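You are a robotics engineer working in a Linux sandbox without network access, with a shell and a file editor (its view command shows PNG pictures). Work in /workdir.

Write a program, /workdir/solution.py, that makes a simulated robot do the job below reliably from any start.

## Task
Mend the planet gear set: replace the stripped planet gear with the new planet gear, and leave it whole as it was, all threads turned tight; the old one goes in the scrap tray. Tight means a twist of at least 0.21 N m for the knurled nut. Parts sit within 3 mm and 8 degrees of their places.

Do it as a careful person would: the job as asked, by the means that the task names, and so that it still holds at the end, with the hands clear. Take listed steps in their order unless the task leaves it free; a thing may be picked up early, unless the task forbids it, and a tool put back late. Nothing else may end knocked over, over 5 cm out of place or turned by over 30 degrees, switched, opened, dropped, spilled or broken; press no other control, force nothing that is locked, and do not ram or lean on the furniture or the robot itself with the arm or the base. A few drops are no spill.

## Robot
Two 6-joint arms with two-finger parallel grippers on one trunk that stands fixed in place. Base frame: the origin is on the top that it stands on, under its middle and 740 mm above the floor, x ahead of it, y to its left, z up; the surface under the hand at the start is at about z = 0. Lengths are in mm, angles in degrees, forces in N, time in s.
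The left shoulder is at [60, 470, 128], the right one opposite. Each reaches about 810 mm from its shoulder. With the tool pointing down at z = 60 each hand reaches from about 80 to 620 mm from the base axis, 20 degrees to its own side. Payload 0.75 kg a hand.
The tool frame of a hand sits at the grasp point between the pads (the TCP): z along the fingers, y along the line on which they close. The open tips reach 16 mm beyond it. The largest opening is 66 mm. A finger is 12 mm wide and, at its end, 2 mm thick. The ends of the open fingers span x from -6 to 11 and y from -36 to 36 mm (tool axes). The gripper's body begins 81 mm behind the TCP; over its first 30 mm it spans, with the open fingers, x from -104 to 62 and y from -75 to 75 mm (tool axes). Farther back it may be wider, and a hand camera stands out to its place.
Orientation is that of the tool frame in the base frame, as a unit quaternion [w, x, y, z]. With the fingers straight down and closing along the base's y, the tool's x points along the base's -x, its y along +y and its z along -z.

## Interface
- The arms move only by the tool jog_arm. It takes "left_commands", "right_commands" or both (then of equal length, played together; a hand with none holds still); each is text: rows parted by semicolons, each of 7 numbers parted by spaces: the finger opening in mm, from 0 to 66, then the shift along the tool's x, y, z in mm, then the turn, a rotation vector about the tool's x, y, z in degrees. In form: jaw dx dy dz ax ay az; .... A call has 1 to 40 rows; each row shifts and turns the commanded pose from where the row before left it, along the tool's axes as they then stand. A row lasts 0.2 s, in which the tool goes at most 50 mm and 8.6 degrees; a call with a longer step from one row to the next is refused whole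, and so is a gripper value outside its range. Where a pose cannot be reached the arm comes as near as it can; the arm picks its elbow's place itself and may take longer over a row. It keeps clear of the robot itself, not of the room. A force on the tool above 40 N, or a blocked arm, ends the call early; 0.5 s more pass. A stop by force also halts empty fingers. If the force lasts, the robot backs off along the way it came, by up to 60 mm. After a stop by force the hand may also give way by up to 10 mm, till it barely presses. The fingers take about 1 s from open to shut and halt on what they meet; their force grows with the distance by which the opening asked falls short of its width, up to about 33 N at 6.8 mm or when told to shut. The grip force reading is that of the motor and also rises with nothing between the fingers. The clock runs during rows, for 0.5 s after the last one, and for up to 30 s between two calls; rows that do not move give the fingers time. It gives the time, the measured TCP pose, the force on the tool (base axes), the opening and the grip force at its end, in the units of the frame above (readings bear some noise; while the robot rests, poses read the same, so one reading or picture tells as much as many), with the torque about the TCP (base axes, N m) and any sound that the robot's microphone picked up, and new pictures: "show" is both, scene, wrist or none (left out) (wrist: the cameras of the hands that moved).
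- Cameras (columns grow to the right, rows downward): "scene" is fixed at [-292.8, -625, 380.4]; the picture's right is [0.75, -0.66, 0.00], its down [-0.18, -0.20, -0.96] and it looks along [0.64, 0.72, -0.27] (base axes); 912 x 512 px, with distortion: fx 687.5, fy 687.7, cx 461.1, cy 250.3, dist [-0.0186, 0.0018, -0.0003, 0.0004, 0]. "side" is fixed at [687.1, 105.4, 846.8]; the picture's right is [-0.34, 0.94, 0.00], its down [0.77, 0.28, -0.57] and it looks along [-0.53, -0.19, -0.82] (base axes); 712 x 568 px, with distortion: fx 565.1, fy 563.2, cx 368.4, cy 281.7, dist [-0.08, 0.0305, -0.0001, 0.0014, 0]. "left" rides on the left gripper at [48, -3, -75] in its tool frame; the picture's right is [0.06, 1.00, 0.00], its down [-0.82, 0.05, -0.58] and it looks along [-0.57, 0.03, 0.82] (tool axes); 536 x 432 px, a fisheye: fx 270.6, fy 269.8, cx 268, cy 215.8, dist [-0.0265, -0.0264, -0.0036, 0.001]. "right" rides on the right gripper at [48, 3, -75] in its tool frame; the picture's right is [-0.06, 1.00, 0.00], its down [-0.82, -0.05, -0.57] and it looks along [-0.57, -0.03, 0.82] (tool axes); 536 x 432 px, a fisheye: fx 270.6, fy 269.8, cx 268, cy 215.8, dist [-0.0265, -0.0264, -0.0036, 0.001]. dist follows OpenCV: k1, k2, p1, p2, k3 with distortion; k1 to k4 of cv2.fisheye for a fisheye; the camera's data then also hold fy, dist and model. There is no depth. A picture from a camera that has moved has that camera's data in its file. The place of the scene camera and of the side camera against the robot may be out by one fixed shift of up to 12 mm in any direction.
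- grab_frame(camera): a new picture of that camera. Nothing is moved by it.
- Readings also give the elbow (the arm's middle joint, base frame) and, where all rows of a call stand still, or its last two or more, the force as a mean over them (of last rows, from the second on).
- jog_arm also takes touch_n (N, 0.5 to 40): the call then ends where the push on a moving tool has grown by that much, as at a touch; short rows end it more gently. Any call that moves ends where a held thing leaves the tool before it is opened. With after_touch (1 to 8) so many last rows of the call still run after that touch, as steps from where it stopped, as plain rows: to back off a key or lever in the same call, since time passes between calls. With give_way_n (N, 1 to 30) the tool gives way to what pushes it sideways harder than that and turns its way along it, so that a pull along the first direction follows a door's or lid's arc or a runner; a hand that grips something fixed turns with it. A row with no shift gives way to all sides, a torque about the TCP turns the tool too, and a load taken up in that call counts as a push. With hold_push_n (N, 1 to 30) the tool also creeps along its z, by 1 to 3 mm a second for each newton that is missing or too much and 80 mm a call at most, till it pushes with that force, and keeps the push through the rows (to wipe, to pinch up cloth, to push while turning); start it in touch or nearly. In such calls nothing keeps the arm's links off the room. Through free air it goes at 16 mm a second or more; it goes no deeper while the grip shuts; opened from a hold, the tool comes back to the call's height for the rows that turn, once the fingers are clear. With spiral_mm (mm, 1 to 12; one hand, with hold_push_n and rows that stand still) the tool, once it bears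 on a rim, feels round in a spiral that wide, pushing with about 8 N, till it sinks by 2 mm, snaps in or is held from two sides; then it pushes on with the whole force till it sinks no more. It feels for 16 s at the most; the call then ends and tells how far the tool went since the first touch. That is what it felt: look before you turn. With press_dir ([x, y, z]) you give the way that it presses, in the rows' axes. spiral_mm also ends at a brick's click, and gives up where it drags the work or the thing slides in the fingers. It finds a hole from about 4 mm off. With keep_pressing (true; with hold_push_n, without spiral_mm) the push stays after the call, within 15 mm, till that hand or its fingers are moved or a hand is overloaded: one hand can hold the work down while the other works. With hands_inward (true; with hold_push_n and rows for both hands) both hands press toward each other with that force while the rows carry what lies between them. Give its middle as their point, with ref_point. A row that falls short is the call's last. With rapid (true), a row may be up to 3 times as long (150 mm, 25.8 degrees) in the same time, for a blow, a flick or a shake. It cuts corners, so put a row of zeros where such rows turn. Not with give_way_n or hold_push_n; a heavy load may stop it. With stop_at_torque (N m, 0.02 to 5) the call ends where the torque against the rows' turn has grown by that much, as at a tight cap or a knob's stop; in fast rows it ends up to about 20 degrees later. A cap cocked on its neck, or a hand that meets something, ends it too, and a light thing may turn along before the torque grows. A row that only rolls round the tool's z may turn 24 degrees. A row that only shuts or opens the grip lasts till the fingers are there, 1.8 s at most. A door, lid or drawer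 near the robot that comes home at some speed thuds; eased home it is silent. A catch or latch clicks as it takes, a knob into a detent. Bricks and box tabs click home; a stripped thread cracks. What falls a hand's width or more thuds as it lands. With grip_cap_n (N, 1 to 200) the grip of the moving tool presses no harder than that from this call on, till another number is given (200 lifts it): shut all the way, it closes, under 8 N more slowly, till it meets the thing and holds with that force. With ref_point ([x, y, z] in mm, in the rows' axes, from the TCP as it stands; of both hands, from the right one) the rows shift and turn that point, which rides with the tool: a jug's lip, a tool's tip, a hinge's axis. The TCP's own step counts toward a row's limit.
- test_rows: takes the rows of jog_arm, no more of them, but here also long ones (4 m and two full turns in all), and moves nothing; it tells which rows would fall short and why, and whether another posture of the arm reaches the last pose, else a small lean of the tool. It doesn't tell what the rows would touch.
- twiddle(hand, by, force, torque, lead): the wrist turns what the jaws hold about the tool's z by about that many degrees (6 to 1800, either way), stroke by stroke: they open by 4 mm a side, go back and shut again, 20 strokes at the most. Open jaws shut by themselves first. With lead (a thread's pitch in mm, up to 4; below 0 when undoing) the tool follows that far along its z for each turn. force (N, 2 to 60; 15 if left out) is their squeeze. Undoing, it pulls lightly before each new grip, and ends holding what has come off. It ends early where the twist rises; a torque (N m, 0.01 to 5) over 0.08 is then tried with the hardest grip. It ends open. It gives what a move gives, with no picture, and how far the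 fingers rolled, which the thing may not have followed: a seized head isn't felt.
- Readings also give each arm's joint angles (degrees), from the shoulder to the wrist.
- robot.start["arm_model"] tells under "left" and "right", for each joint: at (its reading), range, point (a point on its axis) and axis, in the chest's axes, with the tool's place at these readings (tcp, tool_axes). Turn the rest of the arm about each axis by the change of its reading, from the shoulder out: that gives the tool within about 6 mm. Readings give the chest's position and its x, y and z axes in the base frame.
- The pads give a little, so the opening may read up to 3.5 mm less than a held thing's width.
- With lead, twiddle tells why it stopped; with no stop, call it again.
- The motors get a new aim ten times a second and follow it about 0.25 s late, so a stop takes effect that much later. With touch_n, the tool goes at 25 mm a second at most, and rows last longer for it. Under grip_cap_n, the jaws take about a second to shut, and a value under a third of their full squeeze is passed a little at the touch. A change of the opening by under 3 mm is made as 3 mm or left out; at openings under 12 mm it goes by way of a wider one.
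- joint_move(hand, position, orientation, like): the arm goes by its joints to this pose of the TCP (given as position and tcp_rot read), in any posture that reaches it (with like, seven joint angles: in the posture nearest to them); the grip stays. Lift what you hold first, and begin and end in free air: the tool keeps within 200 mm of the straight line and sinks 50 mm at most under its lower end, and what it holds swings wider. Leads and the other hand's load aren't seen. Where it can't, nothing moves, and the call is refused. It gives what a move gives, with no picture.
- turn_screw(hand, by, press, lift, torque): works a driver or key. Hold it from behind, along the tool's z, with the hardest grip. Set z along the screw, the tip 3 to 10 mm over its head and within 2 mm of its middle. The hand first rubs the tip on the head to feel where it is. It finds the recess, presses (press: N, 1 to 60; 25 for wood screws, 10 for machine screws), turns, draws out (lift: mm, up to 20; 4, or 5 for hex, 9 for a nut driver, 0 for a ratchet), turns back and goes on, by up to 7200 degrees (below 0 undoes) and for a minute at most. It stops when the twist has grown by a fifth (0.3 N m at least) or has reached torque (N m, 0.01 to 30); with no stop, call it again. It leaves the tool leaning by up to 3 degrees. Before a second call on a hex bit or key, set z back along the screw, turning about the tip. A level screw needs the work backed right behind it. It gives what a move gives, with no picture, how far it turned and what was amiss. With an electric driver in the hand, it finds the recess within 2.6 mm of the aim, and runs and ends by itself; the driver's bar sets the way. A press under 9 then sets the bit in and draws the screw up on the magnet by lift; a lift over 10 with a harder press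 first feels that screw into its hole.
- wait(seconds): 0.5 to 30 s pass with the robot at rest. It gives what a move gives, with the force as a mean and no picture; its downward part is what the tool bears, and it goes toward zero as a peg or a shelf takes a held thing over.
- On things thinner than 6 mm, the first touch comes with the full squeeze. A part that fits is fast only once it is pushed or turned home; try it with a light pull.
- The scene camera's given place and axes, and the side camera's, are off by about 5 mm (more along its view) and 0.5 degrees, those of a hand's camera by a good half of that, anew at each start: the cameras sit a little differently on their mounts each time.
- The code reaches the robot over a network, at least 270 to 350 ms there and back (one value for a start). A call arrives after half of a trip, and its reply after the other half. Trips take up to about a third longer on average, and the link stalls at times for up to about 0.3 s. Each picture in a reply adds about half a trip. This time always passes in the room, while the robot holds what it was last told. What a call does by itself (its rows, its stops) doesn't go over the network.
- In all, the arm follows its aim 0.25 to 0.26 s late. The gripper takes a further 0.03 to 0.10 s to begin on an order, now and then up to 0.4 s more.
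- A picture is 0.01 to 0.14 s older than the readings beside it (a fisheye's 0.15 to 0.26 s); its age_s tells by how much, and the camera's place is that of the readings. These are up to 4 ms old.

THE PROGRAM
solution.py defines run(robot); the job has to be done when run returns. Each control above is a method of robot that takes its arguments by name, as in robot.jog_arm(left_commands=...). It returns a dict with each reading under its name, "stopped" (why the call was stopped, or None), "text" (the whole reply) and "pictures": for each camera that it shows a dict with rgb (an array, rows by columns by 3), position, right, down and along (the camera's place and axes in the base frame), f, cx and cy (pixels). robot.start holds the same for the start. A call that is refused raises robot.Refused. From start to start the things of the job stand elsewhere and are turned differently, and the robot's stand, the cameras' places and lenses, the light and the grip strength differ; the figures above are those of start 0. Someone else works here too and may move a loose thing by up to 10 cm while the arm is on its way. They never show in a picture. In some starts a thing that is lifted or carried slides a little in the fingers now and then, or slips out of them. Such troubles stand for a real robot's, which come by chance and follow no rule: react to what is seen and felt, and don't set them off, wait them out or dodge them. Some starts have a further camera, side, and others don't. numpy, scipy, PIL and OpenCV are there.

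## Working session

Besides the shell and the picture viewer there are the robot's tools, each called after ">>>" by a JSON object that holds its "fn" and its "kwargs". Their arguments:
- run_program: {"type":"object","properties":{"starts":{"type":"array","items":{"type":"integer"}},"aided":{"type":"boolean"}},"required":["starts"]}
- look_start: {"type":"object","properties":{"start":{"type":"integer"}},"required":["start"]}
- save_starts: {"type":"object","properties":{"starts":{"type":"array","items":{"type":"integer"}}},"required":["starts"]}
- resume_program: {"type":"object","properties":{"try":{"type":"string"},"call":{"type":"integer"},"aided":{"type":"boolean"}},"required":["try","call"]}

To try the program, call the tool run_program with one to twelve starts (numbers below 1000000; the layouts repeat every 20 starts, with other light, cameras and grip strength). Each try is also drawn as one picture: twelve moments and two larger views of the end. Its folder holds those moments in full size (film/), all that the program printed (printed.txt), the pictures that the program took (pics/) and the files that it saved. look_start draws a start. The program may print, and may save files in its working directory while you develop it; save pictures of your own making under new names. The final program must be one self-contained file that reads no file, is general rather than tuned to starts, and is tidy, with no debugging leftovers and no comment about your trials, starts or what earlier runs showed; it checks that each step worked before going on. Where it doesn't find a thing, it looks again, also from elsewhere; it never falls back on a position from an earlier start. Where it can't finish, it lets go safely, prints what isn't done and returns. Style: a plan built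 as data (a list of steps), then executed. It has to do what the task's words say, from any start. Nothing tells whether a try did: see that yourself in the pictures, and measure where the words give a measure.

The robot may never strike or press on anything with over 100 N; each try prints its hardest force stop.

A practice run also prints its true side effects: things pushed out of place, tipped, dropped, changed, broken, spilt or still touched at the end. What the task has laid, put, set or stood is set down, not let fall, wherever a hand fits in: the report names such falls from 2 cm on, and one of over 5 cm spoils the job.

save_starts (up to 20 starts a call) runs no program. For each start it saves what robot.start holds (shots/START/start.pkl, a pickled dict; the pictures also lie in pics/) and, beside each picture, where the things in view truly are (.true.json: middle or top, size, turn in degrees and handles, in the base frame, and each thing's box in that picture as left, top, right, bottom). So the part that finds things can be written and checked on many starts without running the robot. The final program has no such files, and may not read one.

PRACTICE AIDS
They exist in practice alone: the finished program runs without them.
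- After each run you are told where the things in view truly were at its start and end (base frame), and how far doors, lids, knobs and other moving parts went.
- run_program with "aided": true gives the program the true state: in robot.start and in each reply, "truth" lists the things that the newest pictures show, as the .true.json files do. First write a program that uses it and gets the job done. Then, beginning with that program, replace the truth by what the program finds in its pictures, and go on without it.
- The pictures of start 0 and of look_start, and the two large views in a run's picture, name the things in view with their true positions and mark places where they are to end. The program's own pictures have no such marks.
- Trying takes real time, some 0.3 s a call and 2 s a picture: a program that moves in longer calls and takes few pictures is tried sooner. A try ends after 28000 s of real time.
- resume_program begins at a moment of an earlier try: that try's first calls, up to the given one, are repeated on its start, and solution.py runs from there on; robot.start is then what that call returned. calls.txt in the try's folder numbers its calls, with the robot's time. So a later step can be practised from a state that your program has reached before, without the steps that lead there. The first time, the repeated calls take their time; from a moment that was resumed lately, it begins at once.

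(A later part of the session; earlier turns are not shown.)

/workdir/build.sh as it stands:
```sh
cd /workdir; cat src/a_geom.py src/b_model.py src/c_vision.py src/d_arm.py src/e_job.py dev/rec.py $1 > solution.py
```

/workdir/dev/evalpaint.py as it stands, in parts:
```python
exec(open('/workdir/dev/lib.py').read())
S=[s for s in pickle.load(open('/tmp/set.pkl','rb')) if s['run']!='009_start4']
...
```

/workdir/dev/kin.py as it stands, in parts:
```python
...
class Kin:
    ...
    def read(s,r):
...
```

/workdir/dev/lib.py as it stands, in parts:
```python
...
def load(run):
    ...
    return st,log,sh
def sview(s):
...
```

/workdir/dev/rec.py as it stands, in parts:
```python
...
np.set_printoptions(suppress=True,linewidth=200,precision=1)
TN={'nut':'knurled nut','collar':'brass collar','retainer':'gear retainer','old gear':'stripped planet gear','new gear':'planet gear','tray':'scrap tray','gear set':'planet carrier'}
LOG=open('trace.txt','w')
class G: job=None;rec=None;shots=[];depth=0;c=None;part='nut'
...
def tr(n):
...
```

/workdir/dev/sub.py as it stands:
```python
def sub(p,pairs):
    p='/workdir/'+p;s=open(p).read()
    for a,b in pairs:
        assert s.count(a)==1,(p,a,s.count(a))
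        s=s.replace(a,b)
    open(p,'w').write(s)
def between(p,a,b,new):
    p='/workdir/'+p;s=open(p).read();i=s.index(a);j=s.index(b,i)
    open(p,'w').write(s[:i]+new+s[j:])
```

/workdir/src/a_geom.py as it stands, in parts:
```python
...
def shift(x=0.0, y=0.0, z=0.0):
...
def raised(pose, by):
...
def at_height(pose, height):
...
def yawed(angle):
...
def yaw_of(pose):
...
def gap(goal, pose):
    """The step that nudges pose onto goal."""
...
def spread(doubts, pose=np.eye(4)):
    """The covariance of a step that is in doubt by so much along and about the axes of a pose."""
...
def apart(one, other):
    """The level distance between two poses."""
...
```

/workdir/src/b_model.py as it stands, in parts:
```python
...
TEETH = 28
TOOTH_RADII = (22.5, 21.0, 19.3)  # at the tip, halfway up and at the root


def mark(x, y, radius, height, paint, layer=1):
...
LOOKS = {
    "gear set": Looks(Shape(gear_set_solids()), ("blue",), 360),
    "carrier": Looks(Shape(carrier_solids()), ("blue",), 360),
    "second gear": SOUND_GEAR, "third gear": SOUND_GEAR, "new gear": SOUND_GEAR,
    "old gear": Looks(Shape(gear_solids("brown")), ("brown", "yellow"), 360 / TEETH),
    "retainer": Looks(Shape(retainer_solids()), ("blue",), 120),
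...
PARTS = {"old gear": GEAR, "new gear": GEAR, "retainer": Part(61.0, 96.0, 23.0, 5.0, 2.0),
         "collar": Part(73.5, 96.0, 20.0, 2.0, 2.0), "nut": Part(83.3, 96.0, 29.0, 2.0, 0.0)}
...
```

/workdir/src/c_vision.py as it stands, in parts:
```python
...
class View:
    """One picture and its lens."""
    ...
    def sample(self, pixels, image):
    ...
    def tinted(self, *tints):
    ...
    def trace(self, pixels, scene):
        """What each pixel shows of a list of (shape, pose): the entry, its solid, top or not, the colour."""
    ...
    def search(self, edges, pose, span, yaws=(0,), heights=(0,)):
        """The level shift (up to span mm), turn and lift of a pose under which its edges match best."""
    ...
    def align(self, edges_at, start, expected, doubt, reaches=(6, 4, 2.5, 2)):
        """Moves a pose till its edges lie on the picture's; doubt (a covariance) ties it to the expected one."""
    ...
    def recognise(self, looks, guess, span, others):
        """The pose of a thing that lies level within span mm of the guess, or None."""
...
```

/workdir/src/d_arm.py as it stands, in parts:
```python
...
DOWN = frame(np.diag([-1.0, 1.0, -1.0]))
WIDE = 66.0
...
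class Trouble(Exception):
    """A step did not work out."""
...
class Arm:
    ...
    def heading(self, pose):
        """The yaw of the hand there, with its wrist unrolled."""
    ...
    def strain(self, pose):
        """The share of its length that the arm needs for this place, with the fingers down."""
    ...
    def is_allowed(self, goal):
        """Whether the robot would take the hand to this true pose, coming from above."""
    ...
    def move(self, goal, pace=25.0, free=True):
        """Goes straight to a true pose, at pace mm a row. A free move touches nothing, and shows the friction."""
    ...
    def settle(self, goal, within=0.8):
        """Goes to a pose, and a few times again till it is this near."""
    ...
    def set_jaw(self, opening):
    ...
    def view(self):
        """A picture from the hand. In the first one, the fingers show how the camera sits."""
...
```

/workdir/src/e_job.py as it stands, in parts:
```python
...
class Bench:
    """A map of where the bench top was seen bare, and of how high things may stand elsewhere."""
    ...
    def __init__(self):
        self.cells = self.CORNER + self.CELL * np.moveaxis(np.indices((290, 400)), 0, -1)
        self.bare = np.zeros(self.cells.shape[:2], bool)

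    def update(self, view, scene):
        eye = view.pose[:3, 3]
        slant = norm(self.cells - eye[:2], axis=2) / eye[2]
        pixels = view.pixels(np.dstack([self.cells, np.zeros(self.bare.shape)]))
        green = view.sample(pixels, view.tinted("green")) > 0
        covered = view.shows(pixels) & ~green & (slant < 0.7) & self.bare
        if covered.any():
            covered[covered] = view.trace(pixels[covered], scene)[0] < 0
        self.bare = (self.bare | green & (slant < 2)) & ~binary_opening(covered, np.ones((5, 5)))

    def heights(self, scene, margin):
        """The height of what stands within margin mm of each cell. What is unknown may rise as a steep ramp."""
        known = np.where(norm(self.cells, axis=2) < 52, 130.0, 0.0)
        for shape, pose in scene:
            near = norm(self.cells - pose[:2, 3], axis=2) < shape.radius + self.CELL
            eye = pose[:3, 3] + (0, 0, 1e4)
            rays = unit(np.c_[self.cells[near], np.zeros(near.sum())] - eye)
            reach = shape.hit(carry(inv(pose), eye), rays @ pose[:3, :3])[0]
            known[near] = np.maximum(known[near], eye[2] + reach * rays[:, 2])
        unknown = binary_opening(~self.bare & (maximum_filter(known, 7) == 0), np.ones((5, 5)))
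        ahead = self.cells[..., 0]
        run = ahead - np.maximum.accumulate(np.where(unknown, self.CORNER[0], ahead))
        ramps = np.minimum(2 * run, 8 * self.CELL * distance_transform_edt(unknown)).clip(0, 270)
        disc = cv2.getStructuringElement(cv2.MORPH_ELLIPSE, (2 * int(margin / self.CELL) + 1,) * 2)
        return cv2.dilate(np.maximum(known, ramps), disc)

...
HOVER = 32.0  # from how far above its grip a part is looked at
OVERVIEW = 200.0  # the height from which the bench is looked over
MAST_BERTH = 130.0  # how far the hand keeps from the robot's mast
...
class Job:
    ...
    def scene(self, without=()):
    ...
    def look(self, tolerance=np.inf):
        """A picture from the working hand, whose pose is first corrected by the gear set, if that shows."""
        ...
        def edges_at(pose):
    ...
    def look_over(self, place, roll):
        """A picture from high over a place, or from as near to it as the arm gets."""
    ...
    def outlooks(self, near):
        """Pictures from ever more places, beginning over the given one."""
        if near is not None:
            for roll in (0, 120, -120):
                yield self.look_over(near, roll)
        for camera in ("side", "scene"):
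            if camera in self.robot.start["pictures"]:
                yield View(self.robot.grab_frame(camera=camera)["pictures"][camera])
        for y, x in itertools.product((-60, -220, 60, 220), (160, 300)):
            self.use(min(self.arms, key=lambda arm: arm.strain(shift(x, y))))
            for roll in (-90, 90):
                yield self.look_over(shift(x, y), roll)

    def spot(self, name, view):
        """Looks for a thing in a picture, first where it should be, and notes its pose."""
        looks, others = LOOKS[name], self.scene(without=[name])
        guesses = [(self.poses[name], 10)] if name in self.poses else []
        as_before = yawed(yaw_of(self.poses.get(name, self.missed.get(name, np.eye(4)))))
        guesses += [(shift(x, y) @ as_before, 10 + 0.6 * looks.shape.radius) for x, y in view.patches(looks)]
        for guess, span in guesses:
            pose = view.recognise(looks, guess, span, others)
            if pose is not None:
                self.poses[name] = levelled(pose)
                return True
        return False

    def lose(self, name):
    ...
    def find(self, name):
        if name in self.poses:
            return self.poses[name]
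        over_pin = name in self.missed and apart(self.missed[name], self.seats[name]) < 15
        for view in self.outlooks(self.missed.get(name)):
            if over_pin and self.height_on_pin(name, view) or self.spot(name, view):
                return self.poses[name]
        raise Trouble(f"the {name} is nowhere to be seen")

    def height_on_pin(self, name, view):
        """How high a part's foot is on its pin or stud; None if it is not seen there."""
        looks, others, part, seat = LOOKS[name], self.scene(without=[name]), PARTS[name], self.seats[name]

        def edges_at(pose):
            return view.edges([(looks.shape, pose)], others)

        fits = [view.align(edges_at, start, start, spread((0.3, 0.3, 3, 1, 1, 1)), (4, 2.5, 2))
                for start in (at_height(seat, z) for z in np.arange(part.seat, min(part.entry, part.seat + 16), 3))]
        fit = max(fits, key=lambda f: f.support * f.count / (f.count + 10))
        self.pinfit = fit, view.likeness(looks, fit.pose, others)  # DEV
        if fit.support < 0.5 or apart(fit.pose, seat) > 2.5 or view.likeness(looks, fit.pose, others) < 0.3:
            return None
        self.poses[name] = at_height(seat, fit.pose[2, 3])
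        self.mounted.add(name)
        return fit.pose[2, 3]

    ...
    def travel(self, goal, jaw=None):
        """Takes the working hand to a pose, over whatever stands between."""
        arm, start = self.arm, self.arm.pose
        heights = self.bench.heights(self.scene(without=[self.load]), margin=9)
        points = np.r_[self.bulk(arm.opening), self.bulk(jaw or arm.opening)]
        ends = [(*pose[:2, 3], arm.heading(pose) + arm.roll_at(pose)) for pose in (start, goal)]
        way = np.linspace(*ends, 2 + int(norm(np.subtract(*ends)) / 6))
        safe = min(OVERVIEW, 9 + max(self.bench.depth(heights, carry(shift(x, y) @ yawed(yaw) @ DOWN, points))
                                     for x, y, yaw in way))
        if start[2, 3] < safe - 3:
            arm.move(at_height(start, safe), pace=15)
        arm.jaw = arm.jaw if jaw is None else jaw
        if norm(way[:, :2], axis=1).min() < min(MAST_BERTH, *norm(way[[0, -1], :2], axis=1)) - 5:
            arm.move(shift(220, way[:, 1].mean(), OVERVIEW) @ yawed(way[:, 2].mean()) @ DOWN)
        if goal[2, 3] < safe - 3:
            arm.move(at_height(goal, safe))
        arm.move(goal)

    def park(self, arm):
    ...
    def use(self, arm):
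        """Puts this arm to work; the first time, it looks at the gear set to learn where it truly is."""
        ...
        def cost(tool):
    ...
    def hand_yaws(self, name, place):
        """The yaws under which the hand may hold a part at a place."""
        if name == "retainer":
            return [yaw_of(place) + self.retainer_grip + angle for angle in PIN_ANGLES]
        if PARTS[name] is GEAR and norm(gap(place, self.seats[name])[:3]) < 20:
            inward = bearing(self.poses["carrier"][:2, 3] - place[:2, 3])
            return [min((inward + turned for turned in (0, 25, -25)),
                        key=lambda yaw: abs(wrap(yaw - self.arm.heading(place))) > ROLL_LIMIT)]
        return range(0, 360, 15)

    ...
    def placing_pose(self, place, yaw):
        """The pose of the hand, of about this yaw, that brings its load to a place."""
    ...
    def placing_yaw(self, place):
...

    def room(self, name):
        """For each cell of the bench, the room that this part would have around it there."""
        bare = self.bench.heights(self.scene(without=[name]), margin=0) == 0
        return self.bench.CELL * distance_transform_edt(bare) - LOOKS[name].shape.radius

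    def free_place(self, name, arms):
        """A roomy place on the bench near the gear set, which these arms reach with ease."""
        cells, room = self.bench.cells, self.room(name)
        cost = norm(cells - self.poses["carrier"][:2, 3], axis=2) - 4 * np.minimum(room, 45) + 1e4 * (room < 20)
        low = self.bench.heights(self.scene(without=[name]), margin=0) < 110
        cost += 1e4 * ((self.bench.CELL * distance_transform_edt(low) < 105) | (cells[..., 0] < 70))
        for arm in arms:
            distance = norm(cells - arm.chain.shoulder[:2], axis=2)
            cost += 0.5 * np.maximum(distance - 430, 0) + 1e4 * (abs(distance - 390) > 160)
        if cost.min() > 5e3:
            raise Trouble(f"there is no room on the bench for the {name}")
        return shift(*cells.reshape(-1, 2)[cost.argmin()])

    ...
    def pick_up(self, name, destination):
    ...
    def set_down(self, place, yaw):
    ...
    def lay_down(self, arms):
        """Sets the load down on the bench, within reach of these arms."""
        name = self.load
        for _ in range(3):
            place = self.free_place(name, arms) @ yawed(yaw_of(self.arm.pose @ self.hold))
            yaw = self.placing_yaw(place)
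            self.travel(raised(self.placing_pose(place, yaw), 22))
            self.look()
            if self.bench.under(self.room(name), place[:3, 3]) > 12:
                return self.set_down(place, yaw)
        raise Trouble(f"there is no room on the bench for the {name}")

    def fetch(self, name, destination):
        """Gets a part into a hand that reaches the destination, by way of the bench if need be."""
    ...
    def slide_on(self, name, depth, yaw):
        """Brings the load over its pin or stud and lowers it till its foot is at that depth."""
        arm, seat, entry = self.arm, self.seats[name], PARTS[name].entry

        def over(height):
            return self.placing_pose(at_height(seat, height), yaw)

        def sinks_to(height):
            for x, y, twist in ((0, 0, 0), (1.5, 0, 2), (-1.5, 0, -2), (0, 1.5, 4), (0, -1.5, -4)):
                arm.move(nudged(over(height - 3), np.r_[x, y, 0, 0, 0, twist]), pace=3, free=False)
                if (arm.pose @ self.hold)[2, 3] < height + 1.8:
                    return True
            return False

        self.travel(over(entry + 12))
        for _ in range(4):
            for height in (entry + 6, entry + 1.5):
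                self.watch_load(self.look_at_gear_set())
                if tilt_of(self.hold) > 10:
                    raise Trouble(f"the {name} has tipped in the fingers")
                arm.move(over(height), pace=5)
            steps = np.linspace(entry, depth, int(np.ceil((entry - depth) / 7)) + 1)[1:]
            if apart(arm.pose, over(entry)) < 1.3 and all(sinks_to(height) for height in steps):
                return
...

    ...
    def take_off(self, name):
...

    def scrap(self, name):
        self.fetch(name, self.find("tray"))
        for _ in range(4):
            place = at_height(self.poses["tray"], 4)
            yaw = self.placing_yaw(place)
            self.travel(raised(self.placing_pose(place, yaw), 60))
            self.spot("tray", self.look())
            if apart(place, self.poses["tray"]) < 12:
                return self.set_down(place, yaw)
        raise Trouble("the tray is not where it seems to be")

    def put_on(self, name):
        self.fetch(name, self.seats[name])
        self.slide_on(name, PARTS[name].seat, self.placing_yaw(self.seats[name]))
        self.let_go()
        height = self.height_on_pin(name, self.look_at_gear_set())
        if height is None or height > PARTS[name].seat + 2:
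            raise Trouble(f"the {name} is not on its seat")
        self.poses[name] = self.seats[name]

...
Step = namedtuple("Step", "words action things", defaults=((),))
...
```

```bash
cd /workdir && awk '$1>=246 && $1<=258' runs/013_start46/trace.txt | grep -v "spot\|look" | cut -c1-150; python - <<'E'
import re,glob,numpy as np
rows=[]
for f in sorted(glob.glob('runs/01[23]_*/trace.txt')):
    L=[l for l in open(f) if ' look ' not in l];name=None
    for i,l in enumerate(L):
        m=re.search(r'> slide_on (.*) t=',l)
        if m: name=m.group(1)
        elif re.search(r' > | jaw | roll ',l): name=None
        if name and ' move ' in l and ' push ' in L[i+1]:
            g=lambda s,k:np.array(re.search(k+r'\[([^\]]*)\]',s).group(1).split(),float)
            z0=g(l,' [lr]')[2];z1=g(L[i+1],' [lr]')[2]
            miss=np.hypot(*g(l,'miss ')[:2])
            n=0
            while ' push ' in L[i+1+n]: n+=1
            rows.append((name,round(miss,1),'skip' if z1>z0+4 else f"{n}p Fmax{max(g(x,'F')[2] for x in L[i+1:i+1+n]):.0f}"))
for n in ('new gear','retainer','collar','nut'):
    print(n,'; '.join(f'{r[1]} {r[2]}' for r in sorted(rows) if r[0]==n))
E
```

```text
248   move l[ 18.9 202.9 200.6] y-158 t0.2 o66.1 g0 F[ 3. -5. 1.] q0.02 miss [ 1.6 -0.9 0.6] 
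251   move l[ 17.9 204.7 201.9] y22 t0.2 o66.1 g0 F[ 1. -1. -2.] q-0.01 miss [0.6 0.9 1.9] 
254   move l[158. 203.8 200.5] y-136 t0.2 o66.1 g0 F[-4. 5. -3.] q0.03 miss [ 0.7 -0.1 0.5] 
257   move l[158.6 204.5 203. ] y44 t0.4 o66.1 g0 F[ 3. -4. 1.] q-0.00 miss [1.3 0.7 3. ] 
258   TROUBLE pick_up the old gear is nowhere to be seen l[158.6 204.5 203. ] y44 t0.4 o66.1 g0 F[ 3. -4. 1.] q-0.00 T[-13. 285. 26.] y-154 t52 f-3
258  TROUBLE scrap the old gear is nowhere to be seen l[158.6 204.5 203. ] y44 t0.4 o66.1 g0 F[ 3. -4. 1.] q-0.00 T[-13. 285. 26.] y-154 t52 f-3
258 > unload t=678
258 > release t=678
new gear 0.1 3p Fmax13; 0.1 3p Fmax15; 0.2 3p Fmax14; 0.3 3p Fmax15; 0.3 3p Fmax19; 0.4 3p Fmax10; 0.4 3p Fmax13; 0.5 3p Fmax11; 0.5 3p Fmax16; 0.5 3p Fmax16; 0.5 3p Fmax17; 0.6 3p Fmax11; 0.6 3p Fmax11; 0.6 3p Fmax16; 0.7 3p Fmax14; 0.7 3p Fmax17; 0.8 3p Fmax11; 0.9 3p Fmax10; 0.9 3p Fmax7; 1.1 3p Fmax7; 1.1 3p Fmax8; 1.3 3p Fmax11
retainer 0.1 5p Fmax15; 0.1 5p Fmax15; 0.1 5p Fmax9; 0.3 5p Fmax5; 0.3 5p Fmax6; 0.4 5p Fmax12; 0.4 5p Fmax13; 0.4 5p Fmax16; 0.4 5p Fmax9; 0.5 5p Fmax15; 0.6 5p Fmax13; 0.6 5p Fmax9; 0.7 5p Fmax11; 0.7 5p Fmax14; 0.7 5p Fmax16; 0.8 5p Fmax12; 0.8 5p Fmax8; 0.9 5p Fmax7; 0.9 5p Fmax7; 1.0 5p Fmax10; 1.2 5p Fmax4; 1.3 5p Fmax16
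collar 0.1 4p Fmax12; 0.3 4p Fmax7; 0.3 4p Fmax9; 0.5 4p Fmax10; 0.5 4p Fmax10; 0.5 4p Fmax10; 0.5 4p Fmax11; 0.5 4p Fmax13; 0.5 4p Fmax15; 0.5 4p Fmax9; 0.5 4p Fmax9; 0.6 4p Fmax10; 0.6 4p Fmax5; 0.7 4p Fmax8; 0.8 4p Fmax11; 0.8 4p Fmax12; 0.8 4p Fmax16; 0.8 4p Fmax8; 0.9 4p Fmax11; 1.0 4p Fmax5; 1.1 4p Fmax11; 1.3 4p Fmax7; 1.3 skip; 1.6 skip; 1.6 skip; 1.7 skip; 1.7 skip
nut 0.2 1p Fmax12; 0.2 1p Fmax16; 0.2 1p Fmax17; 0.3 1p Fmax16; 0.3 1p Fmax17; 0.4 1p Fmax12; 0.4 1p Fmax16; 0.4 1p Fmax17; 0.5 1p Fmax16; 0.6 1p Fmax13; 0.6 1p Fmax16; 0.7 1p Fmax10; 0.7 1p Fmax13; 0.7 1p Fmax17; 0.7 1p Fmax8; 0.9 1p Fmax14; 1.0 1p Fmax15; 1.1 1p Fmax16; 1.3 1p Fmax10
```

```bash
cd /workdir && python - <<'E'
import pickle
st,log=pickle.load(open('runs/013_start46/log.pkl','rb'))
for t in log[180][2].get('truth') or log[179][2]['truth']:
    if 'stripped' in t['name'] or 'retainer' in t['name']: print(t)
E
grep -n "> lay_down\|> scrap\|> slide_on\|> put_on" runs/013_start40/trace.txt runs/013_start50/trace.txt | cut -d: -f1,3 | sed 's/runs.013_//; s/.trace.txt//'
```

```text
{'name': 'gear retainer', 'centre': [88.0, -165.0, 7.0], 'size': [75.0, 67.0, 13.0], 'yaw': -90.0, 'tilt': 0, 'foot_top_z': [0.0, 13.0]}
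{'name': 'stripped planet gear', 'centre': [137.0, 305.0, 26.0], 'size': [44.0, 44.0, 14.0], 'yaw': -154.0, 'tilt': 52, 'foot_top_z': [-3.0, 55.0]}
start40:84  > lay_down t=189
start40:110  > lay_down t=234
start40:138  > lay_down t=276
start40:147 > scrap old gear t=290
start40:161  > lay_down t=311
start40:193 > put_on new gear t=381
start40:205  > slide_on new gear t=403
start40:219 > put_on retainer t=428
start40:231  > slide_on retainer t=446
start40:246 > put_on collar t=473
start40:257  > slide_on collar t=489
start40:280  > slide_on nut t=528
start50:91  > lay_down t=215
start50:116  > lay_down t=265
start50:147  > lay_down t=322
start50:157 > scrap old gear t=340
start50:182 > put_on new gear t=399
start50:193  > slide_on new gear t=422
start50:207 > put_on retainer t=447
start50:217  > slide_on retainer t=463
start50:232 > put_on collar t=490
start50:247  > slide_on collar t=520
start50:270  > slide_on nut t=566
```

```bash
cd /workdir && python - <<'E'
exec(open('dev/sub.py').read())
sub('src/b_model.py',[('''TOOTH_RADII = (22.5, 21.0, 19.3)  # at the tip, halfway up and at the root
''','''TOOTH_RADII = (22.5, 21.0, 19.3)  # at the tip, halfway up and at the root
TRAY_RIM = (64.5, 79.5, 35.0)  # half its width, half its length, its height
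''')])
sub('src/e_job.py',[
('''        self.bare = np.zeros(self.cells.shape[:2], bool)

''','''        self.bare = np.zeros(self.cells.shape[:2], bool)
        self.red = np.zeros(self.bare.shape, np.float32)  # 1 where the tray was last seen, -1 where the bench was

    def pixels(self, view, height):
        return view.pixels(np.dstack([self.cells, np.full(self.bare.shape, height)]))

'''),
('''        pixels = view.pixels(np.dstack([self.cells, np.zeros(self.bare.shape)]))
''','''        pixels = self.pixels(view, 0)
'''),
('''    def heights(self, scene, margin):''','''    def tray(self, view):
        """The tray's pose, from the red in this picture and in earlier ones; None if too little of it has shown."""
        red, green = (view.sample(self.pixels(view, TRAY_RIM[2]), view.tinted(tint)) > 0 for tint in ("red", "green"))
        self.red[red], self.red[green] = 1, -1
        around, best = self.cells[:71, :71] - self.cells[35, 35], (0.6, None)
        for yaw in range(-90, 90, 5):
            inside = (abs(around @ yawed(yaw)[:2, :2]) < TRAY_RIM[:2]).all(2)
            cover = cv2.filter2D(self.red, -1, inside / inside.sum(), borderType=cv2.BORDER_CONSTANT)
            if cover.max() > best[0]:
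                best = (cover.max(), shift(*self.cells[cover > cover.max() - 0.02].mean(0)) @ yawed(yaw))
        return best[1]

    def heights(self, scene, margin):'''),
('OVERVIEW = 200.0','OVERVIEW = 220.0'),
('''        for y, x in itertools.product((-60, -220, 60, 220), (160, 300)):
            self.use(min(self.arms, key=lambda arm: arm.strain(shift(x, y))))
            for roll in (-90, 90):
                yield self.look_over(shift(x, y), roll)
''','''        for y in (-70, -240, 70, 240):
            self.use(min(self.arms, key=lambda arm: arm.strain(shift(200, y))))
            for roll in (-120, 0, 120):
                yield self.look_over(shift(200, y), roll)
'''),
('''        looks, others = LOOKS[name], self.scene(without=[name])
        guesses = [(self.poses[name], 10)] if name in self.poses else []
''','''        looks, others = LOOKS[name], self.scene(without=[name])
        guesses = [(self.poses[name], 10)] if name in self.poses else []
'''),
('''        for guess, span in guesses:
            pose = view.recognise(looks, guess, span, others)
            if pose is not None:
''','''        for pose in [self.bench.tray(view)] if name == "tray" else (view.recognise(looks, *g, others) for g in guesses):
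            if pose is not None:
'''),
('''        fits = [view.align(edges_at, start, start, spread((0.3, 0.3, 3, 1, 1, 1)), (4, 2.5, 2))
''','''        if name == "retainer":
            seat = view.search(edges_at(seat), seat, 0, range(-60, 60, 2), (0, 6))
        fits = [view.align(edges_at, start, start, spread((0.3, 0.3, 3, 1, 1, 1)), (4, 2.5, 2))
'''),
('''        cost = norm(cells - self.poses["carrier"][:2, 3], axis=2) - 4 * np.minimum(room, 45) + 1e4 * (room < 20)
        low = self.bench.heights(self.scene(without=[name]), margin=0) < 110
        cost += 1e4 * ((self.bench.CELL * distance_transform_edt(low) < 105) | (cells[..., 0] < 70))
''','''        cost = norm(cells - self.poses["carrier"][:2, 3], axis=2) - 4 * room.clip(max=45) - 20 * elbow.clip(max=105)
        cost[(room < 16) | (elbow < 80) | (cells[..., 0] < 70)] = np.inf
'''),
('''        cells, room = self.bench.cells, self.room(name)
''','''        cells, room, elbow = self.bench.cells, self.room(name) - LOOKS[name].shape.radius, self.room(name, 110)
'''),
('''            cost += 0.5 * np.maximum(distance - 430, 0) + 1e4 * (abs(distance - 390) > 160)
        if cost.min() > 5e3:
''','''            cost += np.where(abs(distance - 390) < 160, 0.5 * np.maximum(distance - 430, 0), np.inf)
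        if cost.min() == np.inf:
'''),
('''    def room(self, name):
        """For each cell of the bench, the room that this part would have around it there."""
        bare = self.bench.heights(self.scene(without=[name]), margin=0) == 0
        return self.bench.CELL * distance_transform_edt(bare) - LOOKS[name].shape.radius
''','''    def room(self, name, height=0):
        """For each cell of the bench, how far it is to anything higher than that, this part aside."""
        return self.bench.CELL * distance_transform_edt(self.bench.heights(self.scene(without=[name]), 0) <= height)
'''),
('''place[:3, 3]) > 12:''','''place[:3, 3]) > LOOKS[name].shape.radius + 10:'''),
('''            for height in (entry + 6, entry + 1.5):
''','''            for height, within in ((entry + 6, 3), (entry + 2, 1.3)):
'''),
('''                arm.move(over(height), pace=5)
''','''                arm.settle(over(height), within)
'''),
('''over(entry)) < 1.3 and''','''over(entry)) < 2 and'''),
('''            arm.move(at_height(goal, safe))
        arm.move(goal)
''','''            arm.move(at_height(goal, safe))
        arm.move(goal, pace=15 if goal[2, 3] < safe - 3 else 25)
'''),
('''        if height is None or height > PARTS[name].seat + 2:
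            raise Trouble(f"the {name} is not on its seat")''','''        if height is None or height > PARTS[name].seat + 2 or abs(gap(self.poses[name], self.seats[name])[5]) > 7:
            raise Trouble(f"the {name} is not on its seat")'''),
])
between('src/e_job.py','    def scrap(self, name):','    def put_on','''    def scrap(self, name):
        self.fetch(name, self.find("tray"))
        for height in (150, 60, 60, 60):
            place = at_height(self.poses["tray"], 4)
            yaw = self.placing_yaw(place)
            self.travel(raised(self.placing_pose(place, yaw), height))
            if not self.spot("tray", self.look()):
                self.lose("tray")
                break
            if height < 100 and apart(place, self.poses["tray"]) < 7:
                return self.set_down(place, yaw)
        raise Trouble("the tray is not where it seems to be")

''')
sub('src/e_job.py',[('''        over_pin = name in self.missed and apart(self.missed[name], self.seats[name]) < 15
''','''        over_pin = name in self.missed and name in PARTS and apart(self.missed[name], self.seats[name]) < 15
''')])
E
cat > dev/ttray.py <<'E'
exec(open('/workdir/dev/lib.py').read())
for run in sorted(glob.glob('/workdir/runs/013_*')):
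    st,log,sh=load(run.split('/')[-1]);b=Bench();out=[]
    c=[t for t in st['truth'] if t['name']=='planet carrier'][0]['centre']
    def rep(p,s): return None if p is None else (np.round(p[:2,3]-s['poses']['carrier'][:2,3]-(-20,230)).astype(int).tolist(),round(yaw_of(p)))
    t0=time.time()
    for s in sh[1:5]: out.append(rep(b.tray(sview(s)),s))
    dt=time.time()-t0
    near=[s for s in sh if s['load']=='old gear' and s['tool'][1,3]>c[1]+170][:2]
    print(run[-7:],out,'|',[rep(b.tray(sview(s)),s) for s in near],round(dt/4,2))
E
python dev/ttray.py
```

```text
start40 [([-2, -5], 0), ([-2, -4], 0), ([-2, -3], 0), ([-2, -3], 0)] | [([-1, -2], 0)] 0.24
start41 [([1, -3], 0), ([1, -2], 0), ([1, -2], 0), ([1, -2], 0)] | [([1, 1], 0)] 0.24
start42 [None, None, None, None] | [([0, -1], 0)] 0.23
start46 [None, None, None, None] | [([1, -1], 0)] 0.23
start48 [None, None, None, None] | [([1, 1], 0)] 0.23
start49 [None, None, None, None] | [] 0.23
start50 [None, None, None, None] | [([-4, -1], 0)] 0.23
start53 [([-1, -5], 0), ([0, -2], 0), ([0, -2], 0), ([0, -2], 0)] | [([-1, 0], 0)] 0.23
start54 [([0, -5], 0), ([0, -4], 0), ([0, -4], 0), ([0, -4], 0)] | [([-1, -2], 0)] 0.24
start55 [None, ([0, -3], 0), ([0, -3], 0), ([0, -3], 0)] | [([1, 0], 0)] 0.23
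start57 [([0, -5], 0), ([0, -4], 0), ([0, -4], 0), ([0, -4], 0)] | [([1, 2], 0)] 0.23
start58 [None, None, None, None] | [([5, 0], 0)] 0.23
```

```bash
cd /workdir && sed -i 's/self.cells\[35, 35\], (0.6, None)/self.cells[35, 35], (0.4, None)/' src/e_job.py && cat >> dev/ttray.py <<'E'
    print('      fixed',[(n,rep(Bench().tray(View(st['pictures'][n])),sh[1])) for n in ('side','scene') if n in st['pictures']]) if c[:2]==[150,20] else 0
E
python dev/ttray.py | grep -A1 "start\(42\|46\|48\|49\|50\|58\)"
```

```text
start42 [None, ([2, -5], 0), ([2, -5], 0), ([1, -5], 0)] | [([0, -1], 0)] 0.23
      fixed [('side', ([-1, 1], 0)), ('scene', ([24, 25], 0))]
start46 [([1, -6], 0), ([1, -4], 0), ([1, -5], 0), ([1, -5], 0)] | [([1, -1], 0)] 0.24
      fixed [('side', ([-3, 0], 0)), ('scene', ([28, 6], 15))]
start48 [([2, -6], 0), ([2, -4], 0), ([2, -5], 0), ([2, -6], 0)] | [([1, 1], 0)] 0.23
      fixed [('side', ([-3, 4], 0)), ('scene', ([-38, -27], -20))]
start49 [([1, -6], 0), ([1, -5], 0), ([1, -4], 0), ([1, -4], 0)] | [] 0.24
      fixed [('side', ([-1, -3], 0)), ('scene', ([-19, 18], 0))]
start50 [([1, -6], 0), ([2, -4], 0), ([2, -4], 0), ([2, -4], 0)] | [([-4, -1], 0)] 0.24
      fixed [('side', ([-10, -4], 0)), ('scene', ([-20, -12], -10))]
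--
start58 [([1, -5], 0), ([1, -4], 0), ([2, -4], 0), ([2, -4], 0)] | [([5, 0], 0)] 0.24
      fixed [('side', ([1, -9], 0)), ('scene', ([0, 4], 0))]
```

```bash
cd /workdir && cat > dev/x_drop.py <<'E'

LAY=[(134,-170),(118,-125),(101,-199),(255,-15),(356,-227),(215,-110),(258,-247),(106,-149),(190,-115),(214,-192),(86,-145),(248,-127),(377,-55),(266,-191),(241,-248),(122,-190),(227,129),(122,-219),(134,-115),(277,-253)]
def truth_of(n):
    for l in G.rec.log[::-1]:
        T=[t for t in l[2].get('truth') or [] if t['name']==TN[n]]
        if T: return T[0]
def experiment(j):
    lay=int(np.argmin(norm(np.array(LAY)-j.poses['new gear'][:2,3],axis=1)))
    order=['nut','collar','retainer','old gear']
    name=['nut','collar','nut','collar','retainer','old gear'][lay%6]
    rng=np.random.default_rng(int(abs(sum(j.robot.start['left_position']))*10))
    for n in order[:order.index(name)]: j.take_off(n)
    for k in range(4):
        j.pick_up(name,j.seats[name])
        r,a=rng.uniform(8,68),rng.uniform(0,2*np.pi)
        place=shift(r*np.cos(a),r*np.sin(a))@at_height(j.poses['carrier'],104)
        j.travel(j.placing_pose(place,j.placing_yaw(place)))
        j.arm.set_jaw(WIDE);j.load=None;j.poses[name]=j.arm.pose;j.lose(name)
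        for roll in (0,120,-120): j.look_over(j.missed[name],roll)
        t=truth_of(name)
        print(name,'at',round(r),round(np.degrees(a)),'->',tr(name),'call',len(G.rec.log))
        if t['tilt']>3 or t['foot_top_z'][0]>1: break
    p=shift(*t['centre'][:2],125)
    for roll in (-120,0,120):
        g=p@yawed(j.arm.heading(p)+roll)@DOWN
        if j.arm.is_allowed(g): j.travel(g);j.look()
PLAN=[PLAN[0],Step('drop',experiment)]
ATTEMPTS=1
E
sh build.sh dev/x_drop.py
```

```text
(no output)
```

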